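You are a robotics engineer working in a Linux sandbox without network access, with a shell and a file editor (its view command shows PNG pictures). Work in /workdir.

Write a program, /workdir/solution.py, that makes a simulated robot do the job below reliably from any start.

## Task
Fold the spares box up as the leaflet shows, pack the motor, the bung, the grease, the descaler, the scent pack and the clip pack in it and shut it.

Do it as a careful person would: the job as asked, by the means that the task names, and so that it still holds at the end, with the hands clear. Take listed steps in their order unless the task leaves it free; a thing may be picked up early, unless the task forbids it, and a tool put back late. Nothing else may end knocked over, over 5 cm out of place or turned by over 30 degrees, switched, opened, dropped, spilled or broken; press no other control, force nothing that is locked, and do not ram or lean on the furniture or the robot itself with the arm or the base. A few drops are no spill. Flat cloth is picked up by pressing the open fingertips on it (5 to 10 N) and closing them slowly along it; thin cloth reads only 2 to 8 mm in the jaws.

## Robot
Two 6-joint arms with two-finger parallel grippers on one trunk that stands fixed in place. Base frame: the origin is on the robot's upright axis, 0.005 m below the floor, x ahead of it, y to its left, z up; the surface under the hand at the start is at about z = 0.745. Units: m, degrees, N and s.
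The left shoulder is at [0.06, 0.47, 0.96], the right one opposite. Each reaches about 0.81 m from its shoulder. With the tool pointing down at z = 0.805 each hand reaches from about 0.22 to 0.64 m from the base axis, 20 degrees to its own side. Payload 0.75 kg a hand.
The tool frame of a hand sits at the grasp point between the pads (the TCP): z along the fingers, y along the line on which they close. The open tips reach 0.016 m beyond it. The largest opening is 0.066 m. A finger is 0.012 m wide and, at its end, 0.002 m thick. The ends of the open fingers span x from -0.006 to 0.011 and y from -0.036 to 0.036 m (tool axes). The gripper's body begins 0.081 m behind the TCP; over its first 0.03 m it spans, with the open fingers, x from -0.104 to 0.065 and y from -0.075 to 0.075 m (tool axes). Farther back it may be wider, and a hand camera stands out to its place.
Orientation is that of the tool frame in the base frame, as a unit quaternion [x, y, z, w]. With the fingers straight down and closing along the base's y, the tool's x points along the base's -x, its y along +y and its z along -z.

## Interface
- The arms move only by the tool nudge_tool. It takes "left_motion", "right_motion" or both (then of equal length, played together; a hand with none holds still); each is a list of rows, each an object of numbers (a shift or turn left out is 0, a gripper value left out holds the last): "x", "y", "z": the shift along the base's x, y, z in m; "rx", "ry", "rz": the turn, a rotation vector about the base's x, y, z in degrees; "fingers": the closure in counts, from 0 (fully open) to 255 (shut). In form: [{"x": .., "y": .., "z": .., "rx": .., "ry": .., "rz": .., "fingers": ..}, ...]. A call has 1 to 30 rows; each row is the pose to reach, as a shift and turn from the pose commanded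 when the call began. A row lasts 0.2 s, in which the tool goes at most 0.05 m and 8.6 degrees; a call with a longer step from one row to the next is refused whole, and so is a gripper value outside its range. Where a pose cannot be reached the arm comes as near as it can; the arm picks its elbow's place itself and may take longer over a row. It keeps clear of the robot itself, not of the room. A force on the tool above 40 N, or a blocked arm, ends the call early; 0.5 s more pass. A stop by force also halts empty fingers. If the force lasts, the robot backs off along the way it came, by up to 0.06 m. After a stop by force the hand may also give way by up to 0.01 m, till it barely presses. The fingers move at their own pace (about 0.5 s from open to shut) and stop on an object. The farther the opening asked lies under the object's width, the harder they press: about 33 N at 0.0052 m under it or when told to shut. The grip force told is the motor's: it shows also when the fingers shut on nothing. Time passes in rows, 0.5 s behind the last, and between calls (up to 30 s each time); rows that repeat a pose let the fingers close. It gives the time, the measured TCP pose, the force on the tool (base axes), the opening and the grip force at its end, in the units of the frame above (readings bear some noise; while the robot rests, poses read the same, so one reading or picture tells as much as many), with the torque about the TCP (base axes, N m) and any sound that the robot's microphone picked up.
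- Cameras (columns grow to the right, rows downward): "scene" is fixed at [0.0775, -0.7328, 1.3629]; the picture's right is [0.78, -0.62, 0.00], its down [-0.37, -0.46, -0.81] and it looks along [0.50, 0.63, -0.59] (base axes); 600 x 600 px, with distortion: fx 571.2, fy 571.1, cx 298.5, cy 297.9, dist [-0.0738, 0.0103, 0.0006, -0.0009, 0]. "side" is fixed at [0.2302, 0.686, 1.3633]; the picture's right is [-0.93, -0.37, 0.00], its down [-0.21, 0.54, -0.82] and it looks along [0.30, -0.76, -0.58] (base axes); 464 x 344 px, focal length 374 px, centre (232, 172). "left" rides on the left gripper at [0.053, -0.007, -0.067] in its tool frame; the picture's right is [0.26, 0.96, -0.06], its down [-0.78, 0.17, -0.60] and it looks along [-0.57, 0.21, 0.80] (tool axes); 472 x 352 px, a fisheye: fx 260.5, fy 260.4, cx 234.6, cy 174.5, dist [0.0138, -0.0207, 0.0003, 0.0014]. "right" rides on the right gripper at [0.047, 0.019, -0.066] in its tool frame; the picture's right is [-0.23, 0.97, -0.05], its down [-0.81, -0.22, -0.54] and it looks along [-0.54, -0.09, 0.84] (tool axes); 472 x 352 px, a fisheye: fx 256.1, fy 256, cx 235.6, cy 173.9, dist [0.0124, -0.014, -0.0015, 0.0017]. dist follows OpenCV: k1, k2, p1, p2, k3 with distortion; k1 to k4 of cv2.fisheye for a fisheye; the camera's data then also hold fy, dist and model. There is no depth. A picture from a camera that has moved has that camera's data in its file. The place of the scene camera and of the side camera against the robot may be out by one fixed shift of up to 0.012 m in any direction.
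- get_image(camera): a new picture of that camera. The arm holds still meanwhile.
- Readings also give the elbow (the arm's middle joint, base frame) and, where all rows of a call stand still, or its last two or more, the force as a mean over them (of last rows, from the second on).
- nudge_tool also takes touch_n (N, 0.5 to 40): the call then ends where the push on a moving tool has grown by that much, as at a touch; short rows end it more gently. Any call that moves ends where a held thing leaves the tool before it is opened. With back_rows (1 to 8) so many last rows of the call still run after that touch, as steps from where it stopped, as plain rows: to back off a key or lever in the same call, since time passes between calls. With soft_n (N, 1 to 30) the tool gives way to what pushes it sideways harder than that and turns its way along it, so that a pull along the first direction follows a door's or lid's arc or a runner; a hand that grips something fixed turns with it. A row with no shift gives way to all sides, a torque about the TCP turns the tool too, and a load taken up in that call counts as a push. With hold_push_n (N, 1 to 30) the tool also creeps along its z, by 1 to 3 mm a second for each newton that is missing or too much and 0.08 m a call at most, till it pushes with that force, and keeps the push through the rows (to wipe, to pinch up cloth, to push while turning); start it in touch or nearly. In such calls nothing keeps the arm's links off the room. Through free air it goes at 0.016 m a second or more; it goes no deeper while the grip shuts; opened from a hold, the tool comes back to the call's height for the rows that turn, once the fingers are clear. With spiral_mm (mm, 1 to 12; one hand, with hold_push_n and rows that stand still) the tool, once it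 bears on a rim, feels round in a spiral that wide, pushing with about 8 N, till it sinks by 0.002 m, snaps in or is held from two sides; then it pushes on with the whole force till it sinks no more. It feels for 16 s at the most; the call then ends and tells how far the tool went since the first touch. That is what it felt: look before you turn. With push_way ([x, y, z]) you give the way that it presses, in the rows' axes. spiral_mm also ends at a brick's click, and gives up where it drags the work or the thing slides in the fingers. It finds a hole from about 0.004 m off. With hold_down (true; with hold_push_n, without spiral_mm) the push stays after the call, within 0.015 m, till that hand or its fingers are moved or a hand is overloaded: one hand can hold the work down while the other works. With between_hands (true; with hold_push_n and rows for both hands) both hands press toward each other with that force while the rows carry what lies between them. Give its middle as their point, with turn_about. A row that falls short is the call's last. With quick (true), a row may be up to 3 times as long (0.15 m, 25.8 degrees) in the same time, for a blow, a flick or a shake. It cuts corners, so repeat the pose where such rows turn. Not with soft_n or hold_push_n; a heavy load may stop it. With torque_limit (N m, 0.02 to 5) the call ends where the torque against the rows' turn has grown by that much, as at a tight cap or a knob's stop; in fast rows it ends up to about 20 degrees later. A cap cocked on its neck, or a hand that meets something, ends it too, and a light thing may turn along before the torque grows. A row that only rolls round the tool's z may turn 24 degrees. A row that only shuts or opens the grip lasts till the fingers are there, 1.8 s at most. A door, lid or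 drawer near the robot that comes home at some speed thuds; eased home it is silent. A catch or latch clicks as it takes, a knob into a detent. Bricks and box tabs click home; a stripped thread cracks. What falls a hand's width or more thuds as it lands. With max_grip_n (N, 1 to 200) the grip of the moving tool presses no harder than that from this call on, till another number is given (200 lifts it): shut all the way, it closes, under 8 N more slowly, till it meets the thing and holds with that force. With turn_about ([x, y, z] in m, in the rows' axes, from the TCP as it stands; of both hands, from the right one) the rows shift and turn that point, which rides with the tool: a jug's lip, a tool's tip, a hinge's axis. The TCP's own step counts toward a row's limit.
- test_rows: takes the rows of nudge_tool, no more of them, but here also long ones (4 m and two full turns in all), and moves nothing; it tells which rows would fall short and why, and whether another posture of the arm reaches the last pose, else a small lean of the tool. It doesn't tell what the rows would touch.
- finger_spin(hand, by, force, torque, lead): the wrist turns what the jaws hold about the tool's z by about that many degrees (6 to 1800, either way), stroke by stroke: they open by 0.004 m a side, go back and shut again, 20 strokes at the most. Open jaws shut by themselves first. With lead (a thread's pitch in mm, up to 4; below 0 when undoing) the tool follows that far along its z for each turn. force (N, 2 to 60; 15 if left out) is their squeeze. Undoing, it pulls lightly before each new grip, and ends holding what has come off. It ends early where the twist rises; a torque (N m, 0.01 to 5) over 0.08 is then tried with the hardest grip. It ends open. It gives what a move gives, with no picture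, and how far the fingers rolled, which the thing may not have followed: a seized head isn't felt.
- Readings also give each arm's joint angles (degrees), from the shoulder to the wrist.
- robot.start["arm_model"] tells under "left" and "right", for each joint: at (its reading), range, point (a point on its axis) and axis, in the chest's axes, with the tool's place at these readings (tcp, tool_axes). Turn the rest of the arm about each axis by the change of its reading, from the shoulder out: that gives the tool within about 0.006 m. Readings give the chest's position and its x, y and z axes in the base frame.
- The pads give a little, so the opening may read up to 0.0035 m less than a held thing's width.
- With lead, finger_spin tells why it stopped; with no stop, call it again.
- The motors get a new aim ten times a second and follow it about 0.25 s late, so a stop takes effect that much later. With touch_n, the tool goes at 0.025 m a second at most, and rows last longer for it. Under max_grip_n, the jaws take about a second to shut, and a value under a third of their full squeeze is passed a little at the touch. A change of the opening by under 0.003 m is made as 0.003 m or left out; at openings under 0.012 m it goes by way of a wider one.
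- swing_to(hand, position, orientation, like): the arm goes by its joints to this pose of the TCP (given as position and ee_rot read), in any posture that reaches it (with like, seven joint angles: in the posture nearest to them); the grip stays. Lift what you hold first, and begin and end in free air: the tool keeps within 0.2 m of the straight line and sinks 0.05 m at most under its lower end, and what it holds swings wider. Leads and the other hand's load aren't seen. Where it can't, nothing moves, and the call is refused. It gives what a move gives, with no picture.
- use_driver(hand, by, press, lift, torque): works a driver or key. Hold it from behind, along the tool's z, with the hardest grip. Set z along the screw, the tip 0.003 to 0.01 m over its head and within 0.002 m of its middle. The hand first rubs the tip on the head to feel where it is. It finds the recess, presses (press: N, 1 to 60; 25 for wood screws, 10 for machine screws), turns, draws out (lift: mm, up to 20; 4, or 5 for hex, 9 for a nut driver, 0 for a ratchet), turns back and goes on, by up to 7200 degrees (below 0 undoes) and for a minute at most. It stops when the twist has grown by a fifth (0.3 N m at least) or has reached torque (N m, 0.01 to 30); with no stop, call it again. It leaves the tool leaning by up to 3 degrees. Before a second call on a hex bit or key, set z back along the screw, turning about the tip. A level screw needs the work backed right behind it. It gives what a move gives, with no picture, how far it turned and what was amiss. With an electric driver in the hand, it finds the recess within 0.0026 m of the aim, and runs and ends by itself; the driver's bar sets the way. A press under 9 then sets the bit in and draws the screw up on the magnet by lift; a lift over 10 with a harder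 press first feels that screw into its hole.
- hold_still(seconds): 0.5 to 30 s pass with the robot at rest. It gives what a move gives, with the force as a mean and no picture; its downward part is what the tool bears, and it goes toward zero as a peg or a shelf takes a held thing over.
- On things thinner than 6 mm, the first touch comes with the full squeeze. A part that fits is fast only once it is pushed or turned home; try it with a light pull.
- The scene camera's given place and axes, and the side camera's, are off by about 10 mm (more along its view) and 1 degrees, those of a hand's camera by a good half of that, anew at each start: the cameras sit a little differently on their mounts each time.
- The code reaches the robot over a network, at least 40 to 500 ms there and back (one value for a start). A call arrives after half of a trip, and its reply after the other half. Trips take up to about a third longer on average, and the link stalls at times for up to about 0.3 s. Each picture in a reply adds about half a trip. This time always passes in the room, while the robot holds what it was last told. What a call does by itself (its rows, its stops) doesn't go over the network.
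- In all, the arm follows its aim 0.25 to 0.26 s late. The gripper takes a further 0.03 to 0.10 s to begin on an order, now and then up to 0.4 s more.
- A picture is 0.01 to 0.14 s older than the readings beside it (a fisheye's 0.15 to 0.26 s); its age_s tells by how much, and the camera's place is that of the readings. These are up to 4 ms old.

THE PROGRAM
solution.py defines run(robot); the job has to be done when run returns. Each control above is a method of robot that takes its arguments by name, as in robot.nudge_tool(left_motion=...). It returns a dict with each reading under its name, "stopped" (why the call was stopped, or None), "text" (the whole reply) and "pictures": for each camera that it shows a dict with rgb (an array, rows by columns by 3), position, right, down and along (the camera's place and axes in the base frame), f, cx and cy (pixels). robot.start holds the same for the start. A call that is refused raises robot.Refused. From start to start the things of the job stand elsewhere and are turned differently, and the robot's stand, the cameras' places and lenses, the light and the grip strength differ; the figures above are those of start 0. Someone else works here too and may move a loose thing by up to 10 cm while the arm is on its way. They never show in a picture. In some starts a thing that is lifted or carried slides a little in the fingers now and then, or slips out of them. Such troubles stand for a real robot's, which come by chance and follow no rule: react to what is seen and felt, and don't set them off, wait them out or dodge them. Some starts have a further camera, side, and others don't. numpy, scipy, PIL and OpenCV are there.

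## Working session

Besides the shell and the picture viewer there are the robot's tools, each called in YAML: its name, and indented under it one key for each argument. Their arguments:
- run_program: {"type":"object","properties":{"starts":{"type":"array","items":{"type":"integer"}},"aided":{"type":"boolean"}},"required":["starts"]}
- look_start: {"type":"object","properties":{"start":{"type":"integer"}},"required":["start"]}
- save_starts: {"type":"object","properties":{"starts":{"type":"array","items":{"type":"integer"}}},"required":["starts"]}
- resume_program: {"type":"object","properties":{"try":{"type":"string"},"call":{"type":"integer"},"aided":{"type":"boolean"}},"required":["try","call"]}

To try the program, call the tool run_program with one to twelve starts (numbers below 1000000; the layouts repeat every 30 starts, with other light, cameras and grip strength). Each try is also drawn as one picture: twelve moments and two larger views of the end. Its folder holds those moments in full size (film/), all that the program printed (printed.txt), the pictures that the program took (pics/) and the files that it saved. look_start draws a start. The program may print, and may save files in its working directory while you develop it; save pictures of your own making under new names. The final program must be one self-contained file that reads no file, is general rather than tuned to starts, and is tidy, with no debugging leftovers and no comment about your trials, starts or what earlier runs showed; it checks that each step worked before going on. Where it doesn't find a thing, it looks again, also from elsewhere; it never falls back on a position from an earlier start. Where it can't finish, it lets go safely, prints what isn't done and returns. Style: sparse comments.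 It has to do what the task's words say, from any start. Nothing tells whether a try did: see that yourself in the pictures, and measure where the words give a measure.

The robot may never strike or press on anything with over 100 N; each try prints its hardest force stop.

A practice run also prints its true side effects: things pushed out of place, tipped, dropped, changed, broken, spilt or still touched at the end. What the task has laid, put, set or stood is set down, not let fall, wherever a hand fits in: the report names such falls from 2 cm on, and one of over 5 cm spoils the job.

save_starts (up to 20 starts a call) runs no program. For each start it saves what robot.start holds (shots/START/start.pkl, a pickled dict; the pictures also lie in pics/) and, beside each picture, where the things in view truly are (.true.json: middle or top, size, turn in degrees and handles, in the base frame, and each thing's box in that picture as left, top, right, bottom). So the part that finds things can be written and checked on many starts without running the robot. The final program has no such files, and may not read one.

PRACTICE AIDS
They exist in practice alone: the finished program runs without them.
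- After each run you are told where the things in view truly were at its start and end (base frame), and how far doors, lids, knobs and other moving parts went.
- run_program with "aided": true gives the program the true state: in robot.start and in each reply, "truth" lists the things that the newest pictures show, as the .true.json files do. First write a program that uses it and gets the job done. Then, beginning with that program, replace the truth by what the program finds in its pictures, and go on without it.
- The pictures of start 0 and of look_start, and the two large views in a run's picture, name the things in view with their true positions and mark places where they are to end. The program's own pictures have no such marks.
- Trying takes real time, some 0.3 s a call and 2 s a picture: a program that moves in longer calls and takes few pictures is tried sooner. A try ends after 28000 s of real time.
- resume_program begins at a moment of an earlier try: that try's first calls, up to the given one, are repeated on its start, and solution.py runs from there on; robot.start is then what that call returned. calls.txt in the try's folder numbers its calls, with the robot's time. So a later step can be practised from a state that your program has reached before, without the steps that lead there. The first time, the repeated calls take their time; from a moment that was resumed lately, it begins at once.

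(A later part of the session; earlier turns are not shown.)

```bash
cd /workdir && cat src/l_shift.py && cat src/z_job.py
```

```text
FRICTION_RADIUS = 0.155
# x, y (mm) and the direction into the card (degrees) of places on the blank's edge that a fingertip can push
PUSH_SPOTS = [(0, -188.3, 90), (50, -191.4, 90), (87.5, -170, 177), (116, -137.5, 90), (141.2, -98, 180), (143, -50, 180),
              (143, 10, 180), (143, 62, 180), (141.2, 98, 180), (130, 205, 180), (130, 245, 180), (112, 269.6, -112),
              (76, 307, -165), (55, 328.8, -90), (0, 328.8, -90)]


def _pushes(steps=4):
    """For each push: the fingertip's frame on the blank, its travel, and the blank's motion step by step."""
    spots = sorted({(s * x, y, (90 + s * (way - 90)) % 360) for x, y, way in PUSH_SPOTS for s in (-1, 1)})
    pushes = []
    for (x, y, way), askew in ((spot, askew) for spot in spots for askew in (0, -18, 18)):
        contact, force = flat(x * MM, y * MM, 0, way), rot(EZ, way + askew)[:, 0]
        lever = contact[:3, 3] - MASS_CENTRE
        spin = np.cross(lever, force)[2] / FRICTION_RADIUS ** 2 + 1e-3
        pivot = MASS_CENTRE + np.cross(EZ, force) / spin
        for travel in np.array([10, 18, 28, 42, 60, 85, 115, 150]) * MM:
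            turn = np.degrees(travel / np.linalg.norm(contact[:3, 3] - pivot)) * np.sign(spin)
            pushes.append((contact, travel + abs(askew) * MM, [hinge(pivot, EZ, a) for a in np.linspace(0, turn, steps + 1)]))
    return map(np.array, zip(*pushes))


PUSH_CONTACTS, PUSH_EFFORTS, PUSH_MOTIONS = _pushes()


def misplacement(box, place):
    """Below 1 where the blank lies well enough."""
    turn = (heading(box) - heading(place) + 180) % 360 - 180
    return np.sqrt((((box - place)[..., :2, 3] / [0.014, 0.025]) ** 2).sum(-1) + (turn / 4.5) ** 2)


def first_push(box, place, footing, room, barred):
    """The first of a few pushes that bring the blank to its place; footing and room are maps for fingertip and card."""
    rim = np.vstack([OUTLINE[0][::8], MASS_CENTRE])
    boxes, costs, firsts, best = box[None], np.zeros(1), None, (3 * misplacement(box, place), None)
    for _ in range(5):
        starts = apply(boxes, apply(PUSH_CONTACTS, -0.012 * EX))
        i, k = np.nonzero(TABLE_GRID.read(footing, starts) & (~barred if firsts is None else True))
        after, cost = boxes[i] @ PUSH_MOTIONS[k, -1], costs[i] + 1 + PUSH_EFFORTS[k] / 0.2
        order = np.argsort(cost + 0.5 * misplacement(after, place))[:12000]
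        paths = boxes[i[order], None] @ PUSH_MOTIONS[k[order], 1:]
        fine = TABLE_GRID.read(footing, (paths @ PUSH_CONTACTS[k[order], None])[..., :3, 3]).all(1)
        rooms = TABLE_GRID.read(room, apply(paths[:, 1::2], rim))
        order = order[fine & rooms[..., :-1, 0].all((1, 2)) & rooms[..., -1, 1].all(1)]
        if not len(order):
            break
        cells = np.round(np.column_stack([after[order, :2, 3] / 0.008, heading(after[order]) / 2]))
        order = order[np.sort(np.unique(cells, axis=0, return_index=True)[1])[:400]]
        boxes, costs, firsts = after[order], cost[order], k[order] if firsts is None else firsts[i[order]]
        totals = costs + 3 * misplacement(boxes, place)
        best = min(best, (totals.min(), firsts[totals.argmin()]), key=lambda b: b[0])
    return best[1]


class Shifter(Packer):
    """Pushes the flat blank to where both hands can work on it."""

    def choose_place(self):
        """The hands' roles, the working place, and a first place with table under the near ear's end."""
        self.near = -1 if self.scene.box[0, 0] > 0 else 1
        self.fore = self.arms["right" if self.near < 0 else "left"]
        self.aft = self.other(self.fore)
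        places = flat(np.arange(0.4, 0.445, 0.005), 0, self.scene.box[2, 3], 90 + 90 * self.near)
        depths = TABLE_GRID.read(self.scene.inland, (places @ shift([0.125 * self.near, -0.15, 0]))[:, :3, 3])
        self.place, self.first_place = places[0], places[np.minimum(depths, 0.015).argmax()]

    def plan_push(self, arm, contacts):
        """The shut fingertips come down beside the blank and slide along the table."""
        frames = np.concatenate([contacts[0] @ shift([(-0.012, 0, 0.015), (-0.012, 0, 0)]), contacts]) @ shift(-HALF_CARD * MM * EZ)
        R = self.reachable(arm, contacts[2, :3, 3])
        R = R[R[:, 2, 2] < -0.55]
        corners, edges = finger_edges(0, 0)
        points = np.vstack([corners, corners + 5 * MM * edges]) @ R.transpose(0, 2, 1) @ contacts[2, :3, :3]
        heights = points[..., 2] - points[..., 2].min(1, keepdims=True)
        lead = np.where(heights < 1.5 * MM, points[..., 0], -1).max(1)
        overhang = ((points[..., 0] - lead[:, None]) / (heights + 0.1 * MM)).max(1)
        offsets = np.column_stack([lead, points[:, :4, 1].mean(1), points[..., 2].min(1)]) @ contacts[2, :3, :3].T
        paths = frame(R[:, None], frames[:, :3, 3] - offsets[:, None])
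        i, score = self.choose(arm, paths, -3 * overhang ** 2 - 1 - R[:, 2, 2], 0, None, ("table", *PANELS))
        return i is not None and Stroke(arm, paths[i], 0, score)

    def push_blank(self):
        scene, barred = self.scene, np.zeros(len(PUSH_EFFORTS), bool)
        points = TABLE_GRID.points(scene.table + 0.008)
        gaps = scene.gaps(points, np.zeros(1), only=[*scene.blocks, *scene.things])
        span = np.min([np.linalg.norm(TABLE_GRID.xy - arm.shoulder[:2], axis=-1) for arm in self.arms.values()], 0)
        footing = (scene.inland > 0.008) & (points[..., 0] > STAND_FRONT + 0.05) & (gaps > 0.022) & (span < 0.73)
        room = np.dstack([gaps > 0.012, scene.inland > 0.05])
        for _ in range(12):
            k = first_push(scene.box, self.first_place, footing, room, barred)
            if k is None:
                break
            strokes = [self.plan_push(arm, scene.box @ PUSH_MOTIONS[k] @ PUSH_CONTACTS[k]) for arm in self.arms.values()]
            stroke = max(filter(None, strokes), key=lambda s: s.score, default=None)
            if stroke and stroke.score > -2.5:
                return self.push(stroke, PUSH_MOTIONS[k, -1])
            barred |= apart(PUSH_CONTACTS, PUSH_CONTACTS[k])[0] < MM
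        self.set_aside(min(scene.things, key=lambda t: off_blank(scene.box, t.pose[:3, 3]) + t.staged))

    def push(self, stroke, motion):
        """The fingertips slide on the table, or just over it where friction would wedge them in."""
        arm, poses = stroke.arm, stroke.poses[1:]
        self.park(self.other(arm))
        self.approach(stroke)
        self.follow(arm, poses[:1], step=0.005, rest=0)
        self.lean(arm, -2.5 * EZ)
        ways, rise = unit(np.diff(poses[:, :3, 3], axis=0)), arm.yielding(EZ)
        wedging = (ways @ rise).max() / rise[2]
        level, lift, press = (arm.tool() - poses[0])[2, 3], 0.7 * MM * (wedging > 0.45), 2 * (wedging <= 0.45)
        count = int(apart(poses[0], poses[-1])[0] / (0.015 if wedging > 0.15 else 0.04)) + 1
        for done in np.linspace(0, len(ways) - 1e-6, count + 1)[1:]:
            goal, way = between(*poses[int(done):][:2], done % 1), ways[int(done)]
            self.follow(arm, [shift(EZ * (level + lift)) @ goal], (0.5 + press / 2) * way - press * EZ, step=0.007)
            for _ in range(3):
                if arm.force @ way < -12 and arm.force[2] > 10:
                    level, lift, press = (arm.tool() - goal)[2, 3], lift + MM, 0
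                    self.follow(arm, [shift(EZ * (lift + MM)) @ arm.tool(), shift(EZ * (level + lift)) @ goal], step=0.005)
            lift -= max(0, (arm.tool() - goal)[2, 3] - level - 1.2 * MM)
        self.follow(arm, [shift(0.02 * EZ - 0.008 * ways[-1]) @ arm.tool()], rest=0)
        self.scene.box = self.scene.box @ motion
        self.inspect(arm)
MOST_TRIES = 14


class Job(Closer):
    """Takes, again and again, the first step that the cameras show to be undone."""

    def __init__(self, robot):
        super().__init__(robot)
        self.place = self.carried = None
        self.bends, self.tries = {}, Counter()

    def short(self, name, wanted):
        """Whether a fold stays under the wanted angle; one that has often been worked on is let off a little."""
        worked = self.tries["crimp", name] + self.tries["crease_ear", name]
        return self.scene.angles[name] < wanted - 2 * np.clip(worked - 1, 0, 4)

    def overbend(self, name, first, wanted):
        """How far to bend a crease: further each time that it has sprung back short of the wanted angle."""
        more = np.clip((wanted - self.scene.angles[name]) / 0.55, 3, 10)
        return np.clip(self.bends.get(name, 0) + more, first, 172)

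    def wall_steps(self):
        angles, sides = self.scene.angles, (-self.near, self.near)
        if max(angles["side", s] for s in sides) < 12:
            for thing in self.scene.things:
                if self.off_work(thing.pose[:3, 3]) < WORK_ROOM:
                    yield "making room", self.set_aside, thing
            if misplacement(self.scene.box, self.first_place) > (2 if self.aft.holds else 1):
                yield "placing the blank", self.push_blank
        for s in sides:
            if angles["side", s] < 14 or angles["side", s] < 42 and angles["front ear", s] > 30:
                yield "lifting the sides", self.lift_side, s
        for s in sides[::-1]:
            if angles["side", s] < 42:
                yield "drawing the sides up", self.draw_side, ("side", s)
            if self.short(("side", s), 82 if s == self.near else 79) and ("front ear", s) not in self.bends:
                yield "creasing the sides", self.crimp, ("side", s), 156
        for ear in FRONT_EARS[::-self.near] + BACK_EARS[::-self.near]:
            if angles[ear] < 42:
                yield "turning the ears in", self.turn_ear, ear
            if self.short(ear, 75):
                yield "creasing the ears", self.crease_ear, ear, self.overbend(ear, 154 if ear in FRONT_EARS else 164, 88)
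        if angles["front"] < 30:
            yield "raising the front wall", self.raise_front
        elif angles["front"] < 80 or angles["rim"] + angles["inner"] < 165:
            yield "rolling the front wall over", self.roll_front
        yield "locking the front wall", self.lock_front, 26

    def steps(self):
        scene, angles = self.scene, self.scene.angles
        if self.place is None:
            yield "finding the box", self.start
        if angles["back"] + angles["lid"] > 168:
            if angles["back"] + angles["lid"] < max(172, 178 - 2 * self.tries["press_lid",]):
                yield "pressing the lid home", self.press_lid
            return
        astray = misplacement(scene.box, self.place) > (2.5 if self.aft.holds else 1.6)
        if astray and angles["side", self.near] > 70 and angles["back"] + angles["lid"] < 110:
            yield "drawing the box into place", self.drag_box
        if self.clicks < 2:
            yield from self.wall_steps()
        if angles["lid"] < 20:
            for ear in BACK_EARS[::-self.near]:
                if self.short(ear, 83) and self.bends.get(ear, 0) < 172:
                    yield "creasing the ears", self.crease_ear, ear, self.overbend(ear, 164, 88)
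        if angles["back"] < 20 and min(angles[wing] for wing in WINGS) < 42:
            yield "raising the back wall", self.raise_back
        found = {thing.name: thing for thing in scene.things}
        for name in KINDS:
            if name not in found:
                yield "finding the " + name, self.search
            elif not found[name].packed:
                yield "packing the " + name, self.pack, found[name]
        for wing in WINGS[::-self.near]:
            if angles[wing] < 42:
                yield "turning the wings up", self.turn_panel, wing, 125
        if angles["flap"] < 55:
            yield "turning the flap up", self.turn_panel, "flap", 135
        for wing in WINGS[::-self.near]:
            if self.short(wing, 88) and angles["lid"] < 20:
                yield "creasing the wings", self.crimp, wing, self.overbend(wing, 165, 93)
        if angles["back"] + 0.75 * angles["lid"] < 4:
            yield "lifting the lid", self.lift_lid
        yield "shutting the lid", self.shut_lid

    def start(self):
        self.survey([Picture(data) for data in self.robot.start["pictures"].values()])
        self.choose_place()

    def free_hands(self):
        if self.carried:
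            self.end_carry()
        for arm in sorted(self.arms.values(), key=lambda arm: bool(arm.holds)):
            self.back_off(arm)

    def recover(self):
        """Take the hands off the work and see how the box is now."""
        self.free_hands()
        if self.clicks >= 2:
            self.watch_lid()
            self.inspect(self.fore, *LID, *BACK_EARS, doubtful=True)
        elif self.place is not None:
            begun = min(self.scene.angles[ear] for ear in FRONT_EARS + BACK_EARS) > 60
            self.park(self.aft)
            self.inspect(self.fore, *SIDES, *BACK_EARS, *(FRONT if begun else FRONT_EARS), doubtful=True)

    def attempt(self, action, *arguments):
        try:
            action(*arguments)
        except (Trouble, ArithmeticError, ValueError, IndexError, cv2.error) as trouble:
            print("While %s: %s" % (self.doing, trouble))
            return False
        return True

    def work(self):
        while step := next(self.steps(), None):
            self.doing, action, *arguments = step
            task = action.__name__, *arguments[:1]
            self.tries[task] += 1
            if self.tries[task] > MOST_TRIES:
                return False
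            if not self.attempt(action, *arguments) and not any(self.attempt(self.recover) for _ in range(3)):
                return False
        self.doing = "tucking the wings and the flap in"
        return min(self.scene.angles[name] for name in LID) > 30

    def stand_back(self):
        self.attempt(self.free_hands)
        for arm in self.arms.values():
            self.attempt(self.park, arm)


def run(robot):
    job = Job(robot)
    try:
        print("The box is folded, packed and shut." if job.work() else "Not done: %s, and what comes after it." % job.doing)
    finally:
        job.stand_back()
```

```bash
cd /workdir && cat src/d_arms.py && cat dev/dry.py && cat dev/sm.py
```

```text
class Trouble(Exception):
    """A step did not work."""


class FellShort(Trouble):
    """An arm could not take a pose."""


MAX_OPENING = 0.066
TIP = np.array([3, 0, 15]) * MM
NO_LOAD = np.zeros((0, 4))
STIFFNESS = np.array([45, 265, 227, 78, 37, 10.4])
SAG = np.radians([0, 0.168, 0.158, 0.8, 0.7, 0])
FRICTION = np.radians([0.22, 0.1, 0.3, 0.12, 0.06, 0.3])
LOAD_FRICTION = np.radians([0, 0.09, 0.035, 0, 0, 0])


def gravity_torque(hand, q):
    tool, points, axes = chain(hand, q)
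    masses = np.array([0, 0.79, 0.32, 0.41, 0.115, 0.6])
    forearm = points[3] - points[2]
    centres = np.array([points[0], points[1] + 0.7 * (points[2] - points[1]), points[2] + 0.35 * forearm,
                        points[2] + 0.84 * forearm, points[3] + 0.047 * axes[5], apply(tool, [-0.015, 0, -0.09])])
    carried = np.cumsum(masses[::-1])[::-1]
    lever = np.cumsum((masses[:, None] * centres)[::-1], 0)[::-1] - carried[:, None] * points
    return 9.81 * (axes[:, 1] * lever[:, 0] - axes[:, 0] * lever[:, 1])


def between(A, B, t):
    turn = cv2.Rodrigues(rotvec(B[:3, :3] @ A[:3, :3].T) * t)[0]
    return frame(turn @ A[:3, :3], A[:3, 3] + t * (B[:3, 3] - A[:3, 3]))


def apart(A, B):
    """Distance in metres and angle in degrees between two poses."""
    cosine = ((A[..., :3, :3] * B[..., :3, :3]).sum((-1, -2)) - 1) / 2
    return np.linalg.norm(B[..., :3, 3] - A[..., :3, 3], axis=-1), np.degrees(np.arccos(np.clip(cosine, -1, 1)))


class Arm:
    """One arm: its readings, what it was told, and where it truly is."""

    def __init__(self, hand, start):
        self.hand = hand
        self.shoulder = SHOULDER * [1, SIDE[hand], 1]
        self.errors = np.zeros(17)
        self.read(start)
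        self.camera = Picture(start["pictures"][hand])
        self.mount = inv(chain(hand, self.q)[0]) @ self.camera.pose
        self.sag, self.drag = np.ones(6), np.ones(6)
        self.lags = []
        self.load, self.holds = NO_LOAD, None
        self.asked = self.opening
        self.guess_told()

    def guess_told(self, halted=False):
        """Work out the joints' aims from the motors' torque; after a stop they merely bear the arm's weight."""
        self.way, self.push, self.arrivals = np.zeros(6), np.zeros(3), 0
        _, points, axes = chain(self.hand, self.q)
        sag = self.lag(self.q, self.way)
        self.told = self.q - (0.8 * sag if halted else sag + np.cross(axes, points[3] - points) @ self.force / STIFFNESS)

    def read(self, reading):
        q = joints_of(reading, self.hand)
        T = chain(self.hand, q)[0]
        T[:3, 3] = reading[self.hand + "_position"]
        self.q = np.r_[solve_arm(self.hand, T, q)[0][:3], q[3:]]
        self.opening = reading[self.hand + "_opening"]
        self.force = np.array(reading.get(self.hand + "_mean force", reading[self.hand + "_force"]))

    def base(self, errors):
        return frame(None, self.shoulder) @ twist(np.append(errors[:5], 0)) @ frame(None, -self.shoulder)

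    def tool(self, q=None, errors=None):
        errors = self.errors if errors is None else errors
        return self.base(errors) @ chain(self.hand, (self.q if q is None else q) + errors[5:11])[0]

    def lens(self, errors=None):
        return self.mount @ twist((self.errors if errors is None else errors)[11:])

    def solve(self, T, near=None):
        offsets = self.errors[5:11]
        q, spare = solve_arm(self.hand, inv(self.base(self.errors)) @ T, None if near is None else near + offsets)
        return q - offsets, spare

    def lag(self, q, way):
        """How far the joints stay off their aim when they move that way."""
        load = gravity_torque(self.hand, q)
        return self.sag * SAG * load - way * self.drag * (FRICTION + LOAD_FRICTION * np.abs(load))

    def learn_lag(self, moved):
        self.arrivals += 1
        self.told = self.told + (self.q - self.told - self.lag(self.q, self.way)) * moved / min(self.arrivals + 2, 8)
        load = gravity_torque(self.hand, self.q)
        terms = [SAG * load, -self.way * (FRICTION + LOAD_FRICTION * np.abs(load)), self.q - self.told]
        self.lags = self.lags[-40:] + [np.array(terms) * moved]
        for j, data in enumerate(np.degrees(self.lags).transpose(2, 0, 1)):
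            data = np.vstack([data, [[0.4, 0, 0.4], [0, 0.2, 0.2]]])
            self.sag[j], self.drag[j] = np.clip(np.linalg.lstsq(data[:, :2], data[:, 2], rcond=None)[0], 0, 2.5)

    def route(self, poses, forces, openings, step, turn):
        """Joint angles, pushes and openings along straight lines through the poses."""
        route, loads, A = [self.q], [np.append(self.push, self.asked)], self.tool()
        for B, load in zip(poses, np.column_stack([forces, openings])):
            distance, angle = apart(A, B)
            count = max(1, int(np.ceil(max(distance / step, angle / turn, np.linalg.norm(load - loads[-1]) / 4))))
            loads += list(np.linspace(loads[-1], load, count + 1)[1:])
            for i in range(count):
                route.append(self.solve(between(A, B, (i + 1) / count), route[-1])[0])
            A = B
        return route[1:], np.array(loads)[1:, :3], np.array(loads)[1:, 3]

    def give(self, q, force):
        """How far the aims have to lead the joints for the fingertips to push with that force."""
        tool, points, axes = chain(self.hand, q)
        return np.cross(axes, apply(tool, TIP) - points) @ force / STIFFNESS

    def yielding(self, force):
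        """How far that force moves the free fingertips."""
        return apply(self.tool(self.q + self.give(self.q, force)), TIP) - apply(self.tool(), TIP)

    def bridged(self, aims, openings):
        """(aim, opening) rows, with further ones wherever a step is too long for a row."""
        rows = [(self.told, None)]
        for q, opening in zip(aims, np.broadcast_to(openings, len(aims))):
            distance, angle = apart(chain(self.hand, rows[-1][0])[0], chain(self.hand, q)[0])
            rows += [(a, opening) for a in np.linspace(rows[-1][0], q, int(max(distance / 0.04, angle / 7.5)) + 2)[1:]]
        return rows[1:]

    def rows(self, plan):
        origin, rows = chain(self.hand, self.told)[0], []
        for self.told, opening in plan:
            T = chain(self.hand, self.told)[0]
            values = np.r_[T[:3, 3] - origin[:3, 3], np.degrees(rotvec(T[:3, :3] @ origin[:3, :3].T))]
            rows.append(dict(zip(("x", "y", "z", "rx", "ry", "rz"), values.tolist())))
            if opening is not None:
                self.asked, rows[-1]["fingers"] = float(opening), closure(opening)
        return rows

    def aims(self, route):
        """What the joints have to be told in order to follow the route."""
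        aims, at = [], self.q.copy()
        for q in route:
            moving = np.abs(q - at) > np.radians(0.03)
            self.way = np.where(moving, np.sign(q - at), self.way)
            at = np.where(moving, q, at)
            aims.append(q - self.lag(q, self.way))
        return aims


def closure(opening):
    return float(np.clip(255 * (1 - opening / MAX_OPENING), 0, 255))


class Rig:
    """Both arms and the cameras."""

    def __init__(self, robot):
        self.robot = robot
        self.arms = {hand: Arm(hand, robot.start) for hand in SIDE}
        self.reply = robot.start
        self.clicks = 0

    def other(self, arm):
        return self.arms["left" if arm.hand == "right" else "right"]

    def _note(self, reply):
        self.reply = reply
        self.clicks += str(reply.get("heard")).count("click")
        for arm in self.arms.values():
            arm.read(reply)

    def send(self, aims, openings=None, **options):
        """Play joint aims, {arm: [q, ...]}, and openings, {arm: m or [m, ...]}, as rows."""
        plans = {arm: arm.bridged(qs, (openings or {}).get(arm)) for arm, qs in aims.items()}
        stops = 0
        while plans:
            count = min(30, max(map(len, plans.values())))
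            motions = {arm.hand + "_motion": arm.rows((plan + plan[-1:] * count)[:count]) for arm, plan in plans.items()}
            try:
                self._note(self.robot.nudge_tool(**motions, **options))
                why = self.reply["stopped"]
            except self.robot.Refused as refusal:
                why = str(refusal)
            if not why and "short" in self.reply["text"]:
                for arm in plans:
                    arm.guess_told()
                raise FellShort("a move fell short")
            if not why:
                plans = {arm: plan[count:] for arm, plan in plans.items() if plan[count:]}
                continue
            row, stops = re.search(r"row (\d+)", why), stops + 1
            done = int(row[1]) - 1 if row else count
            pending = [(arm, arm.push, plans.get(arm, [])[done:] or [(arm.told, None)]) for arm in self.arms.values()]
            for arm in self.arms.values():
                arm.guess_told(halted=why == self.reply["stopped"])
            if stops > 5 or "left the tool" not in why or any(len(arm.load) for arm in plans):
                raise Trouble(why)
            for arm, push, plan in pending:
                arm.push, plans[arm] = push, arm.bridged(*zip(*plan))

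    def follow(self, arm, poses, forces=np.zeros(3), step=0.01, turn=6, opening=None, rest=1):
        """Go through the poses in straight lines while the fingertips push with the forces."""
        openings = np.broadcast_to(arm.asked if opening is None else opening, len(poses))
        route, pushes, openings = arm.route(poses, np.broadcast_to(forces, (len(poses), 3)), openings, step, turn)
        aims = [a + arm.give(q, push) for a, q, push in zip(arm.aims(route), route, pushes)]
        self.send({arm: aims + aims[-1:] * rest}, opening is not None and {arm: np.pad(openings, (0, rest), "edge")})
        arm.push = pushes[-1]

    def together(self, moves, count):
        """Move both hands at once: {arm: (poses, force)}, with count rows from each pose to the next."""
        aims = {}
        for arm, (poses, force) in moves.items():
            route = [arm.solve(between(A, B, (i + 1) / count), arm.q)[0] for A, B in zip(poses, poses[1:]) for i in range(count)]
            aims[arm] = [a + arm.give(q, force) for a, q in zip(arm.aims(route), route)]
            arm.push = force
        self.send(aims)

    def reach(self, arm, T, way, most, within=1.2 * MM, tip=TIP, tries=4):
        """Adjust the push along a way until the fingertips are at their place; gives what they stay short by."""
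        for _ in range(tries + 1):
            short = (apply(T, tip) - apply(arm.tool(), tip)) @ way
            more = np.clip(np.clip(short / (arm.yielding(way) @ way), -4, 4), -2 - arm.push @ way, most - arm.push @ way)
            if abs(short) < within or abs(more) < 0.1 or _ == tries:
                return short
            goal = arm.told + arm.give(arm.q, more * way)
            self.send({arm: [(arm.told + goal) / 2, goal, goal]})
            arm.push = arm.push + more * way

    def lean(self, arm, force, firm=1.0):
        """Push on what the fingertips rest against; firm is the share of the joints' friction that is added."""
        lead = arm.give(arm.q, force)
        arm.way = firm * np.clip(lead / np.radians(0.2), -1, 1)
        goal = arm.q - arm.lag(arm.q, arm.way) + lead
        self.send({arm: arm.told + np.outer([0.35, 0.7, 1, 1], goal - arm.told)})
        arm.push = force

    def wait(self, seconds):
        self._note(self.robot.hold_still(seconds=seconds))

    def settle(self, arm, T, within=0.7 * MM, tries=3):
        """Correct a pose in free air."""
        goal = arm.solve(T, arm.q)[0]
        for _ in range(tries):
            if apart(arm.tool(), T)[0] < within:
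                break
            miss = goal - arm.q
            way = np.where(np.abs(miss) > np.radians(0.05), np.sign(miss), arm.way)
            told = np.where(way == arm.way, arm.told + miss, goal - arm.lag(goal, 0.9 * way))
            arm.way = way
            self.send({arm: [told] * 2})

    def fingers(self, arm, opening, **options):
        self.send({arm: [arm.told] * 2}, {arm: [opening]}, **options)

    def look(self, arm):
        picture = Picture(self.robot.get_image(camera=arm.hand)["pictures"][arm.hand])
        picture.q = solve_arm(arm.hand, picture.pose @ inv(arm.mount), arm.q)[0]
        picture.arm, picture.other = arm, (self.other(arm).q, self.other(arm).opening)
        picture.pose = arm.tool(picture.q) @ arm.lens()
        return picture
"""Kinematic dry run: python3 dev/dry.py LAYOUT[:x,y,yaw] ... ; env V=1 verbose, UNTIL=label, FROM=..."""
exec(open('/workdir/dev/util.py').read())
import time, traceback
np.set_printoptions(precision=1,suppress=True,linewidth=200)
V=int(os.environ.get('V',0)); UNTIL=os.environ.get('UNTIL'); notes=[]; clock=[0]
def send(self, aims, openings=None, **o):
    clock[0]+=0.8+0.2*max(len(a.bridged(q,None)) for a,q in aims.items())
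    for arm, qs in aims.items():
        m=posture_margin(*solve_arm(arm.hand,chain(arm.hand,np.array(qs))[0],np.array(qs)))
        if m[-1]<-0.1: notes.append('posture%s%.1f'%(arm.hand[0],m.min()))
        arm.told = qs[-1]; arm.q = qs[-1] + arm.lag(qs[-1], arm.way)
        if openings and arm in openings:
            arm.asked = np.ravel(openings[arm])[-1]; arm.opening=arm.asked or (0.035 if o.get('max_grip_n')==10 else 0.0084 if arm.holds=='front' else 0.0023 if arm.holds else 0)
        c,r=arm_balls(arm,np.array(qs),arm.opening); oth=self.other(arm)
        g=ball_gaps(c,r,*arm_balls(oth,oth.q,oth.opening)).min()
        if g<0.008 and len(aims)==1: notes.append('arms%d'%(g*1000))
Rig.send=send; STIFFNESS=STIFFNESS*1e3
Rig.look=lambda s,a:None; Arm.learn_lag=lambda s,m:None
def check_thing(self,arm,thing): self.view(arm,thing.pose[:3,3]+EZ*THING_LEVEL,0.2,lambda s:-8*s[:,2]); return True
Finder.check_thing=Finder.check_packed=check_thing; Finder.still_there=lambda *a:True
Sight=lambda *a:None; read_box=lambda s,box,angles,*a:(box,angles,1); Tracker.confirm=lambda *a:None; Surveyor.develop=lambda s,p:p
_begin=Folder.begin
def begin(self,s,exact=False):
    R = self.scene.box[:3, :3].T @ s.poses[-1][:3, :3]; z = R[:, 2]; az, tilt = np.degrees(np.arctan2(z[1], z[0])), np.degrees(np.arccos(-z[2])); r = pointing(az, tilt, 0).T @ R
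    notes.append('%s%.1f'%(s.arm.hand[0].upper(),s.score)+(' (%.0f,%.0f,%.0f)'%(az,tilt,np.degrees(np.arctan2(r[1,0],r[0,0]))) if V else '')); _begin(self,s,exact)
Folder.begin=begin
class Done(Exception): pass
def act(self,action,*args):
    if self.doing==UNTIL: raise Done
    if action==self.lock_front: self.clicks=2
    t=time.time(); notes.clear(); tag=action.__name__+','.join(str(getattr(a,'name',a))[:16] for a in args[:1]).replace("'",'').replace(' ','')
    try: action(*args)
    except Trouble as e:
        print('\n  FAIL',tag,e,[f.name for f in traceback.extract_tb(e.__traceback__)][1:],notes)
        globals()['failed']=self,action,args; raise Done
    if action==self.push_blank:
        self.scene.box=between(self.before,self.scene.box,rng.normal(1,0.1))@flat(*rng.normal(0,0.003,2),0,rng.normal(0,1)); tag='push>%.0f'%misplacement(self.scene.box,self.place)
    self.before=self.scene.box
    if V or any(not n[0].isupper() or float(n[1:])<-1.5 for n in notes) or 'drag' in tag: print(tag,*notes,*(['%.1fs'%(time.time()-t)] if V else []),end='\n' if V else '; ',flush=True)
    return True
Job.attempt=act; Arm.clear=np.ones((352,472),bool)
def setup(spec):
    i=int(spec.split(':')[0]); d=truth(i)
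    class Fake: start=start(i)
    job=Job(Fake); sc=job.scene; sc.box=true_box(d); sc.table=sc.box[2,3]-0.0016
    g=TABLE_GRID; P=g.points(sc.table); green=np.zeros(g.shape,bool)
    for p in Fake.start['pictures'].values():
        p=Picture(p); t=sample(p.rgb,p.project(P)).astype(int); green|=(t[...,1]*2>1.1*(t[...,0]+t[...,2])+3)&(t[...,1]>1.03*t[...,0])&(apply(inv(p.pose),P)[...,2]>0.1)
    green=patches(grown(grown(green,-2),2),2000); sc.inland=rectangle_depth(g,blur(green,1),green)
    F=flat(max(0.62,apply(sc.box,OUTLINE[0])[:,0].max()+0.03,*[d[k]['centre'][0]+0.06 for k in KINDS if abs(d[k]['centre'][1])<0.25]),0,sc.table,0)
    sc.blocks={'leaflet':(F@frame(rot(EY,18)),[-0.004,-0.22,0],[0.35,0.22,0.3])}
    sc.things=[Thing(k,flat(*d[k]['centre'][:2],sc.table,d[k]['yaw']),np.array(KINDS[k][0])*MM,KINDS[k][1]) for k in KINDS]
    if ':' in spec:
        x,y,yaw=map(float,spec.split(':')[1].split(',')); sc.box=flat(x*MM,y*MM,sc.box[2,3],yaw); sc.inland+=1
    job.choose_place(); job.before=sc.box
    if ':' in spec:
        job.place=job.first_place=sc.box
        for t,(x,y) in zip(sc.things,[(.4,-.4),(.5,-.4),(.45,-.5),(.4,.52),(.5,.52),(.6,.45)]): t.pose[:2,3]=x,y; t.pose[:3,:3]=np.eye(3)
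    return job
rng=np.random.default_rng(0)
if __name__=='__main__':
  for spec in sys.argv[1:]:
    job=setup(spec); t=time.time(); clock[0]=0
    print('==',spec,'x%.0f/%.0f'%(job.first_place[0,3]/MM,job.place[0,3]/MM),'miss %.0f'%misplacement(job.scene.box,job.place),end=': ')
    try: job.work()
    except Done: pass
    print('| %.0f s cpu, %.0f s sim'%(time.time()-t,clock[0]))
import sys,glob,re,collections
USUAL=dict(start=1,lift_side=4,draw_side=2,crimp=6,turn_ear=4,crease_ear=4,raise_front=1,roll_front=1,lock_front=1,raise_back=1,pack=6,turn_panel=3,lift_lid=1,shut_lid=1)
for d in sorted(glob.glob('/workdir/runs/%s*/trace.txt'%sys.argv[1])):
    L=open(d).read().splitlines(); c=collections.Counter(l.split()[1] for l in L)
    print('==',d.split('/')[-2],*['%s:%d'%kv for kv in c.items() if USUAL.get(kv[0])!=kv[1]])
    last=None
    for l in L:
        m=re.search(r' \[(-?\d+) (-?\d+) (-?\d+)\]',l); p=[int(x) for x in m.groups()] if m else last
        jump=last and max(abs(p[0]-last[0]),abs(p[1]-last[1]),3*abs((p[2]-last[2]+180)%360-180))>12 and not re.search('push_|drag_',l); last=p
        e=re.search(r'ERR\[(.*?)\]',l); err=e and max(abs(int(x)) for x in e[1].split())>3
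        low=[x for x in re.findall(r' f(0\.\d+)',l) if float(x)<.78] or [x for x in re.findall(r' [LR](-[\d.]+)',l) if float(x)<-2.7 and 'roll' not in l]
        if '!!' in l or jump or err or low: print('  ',l[:170])
```

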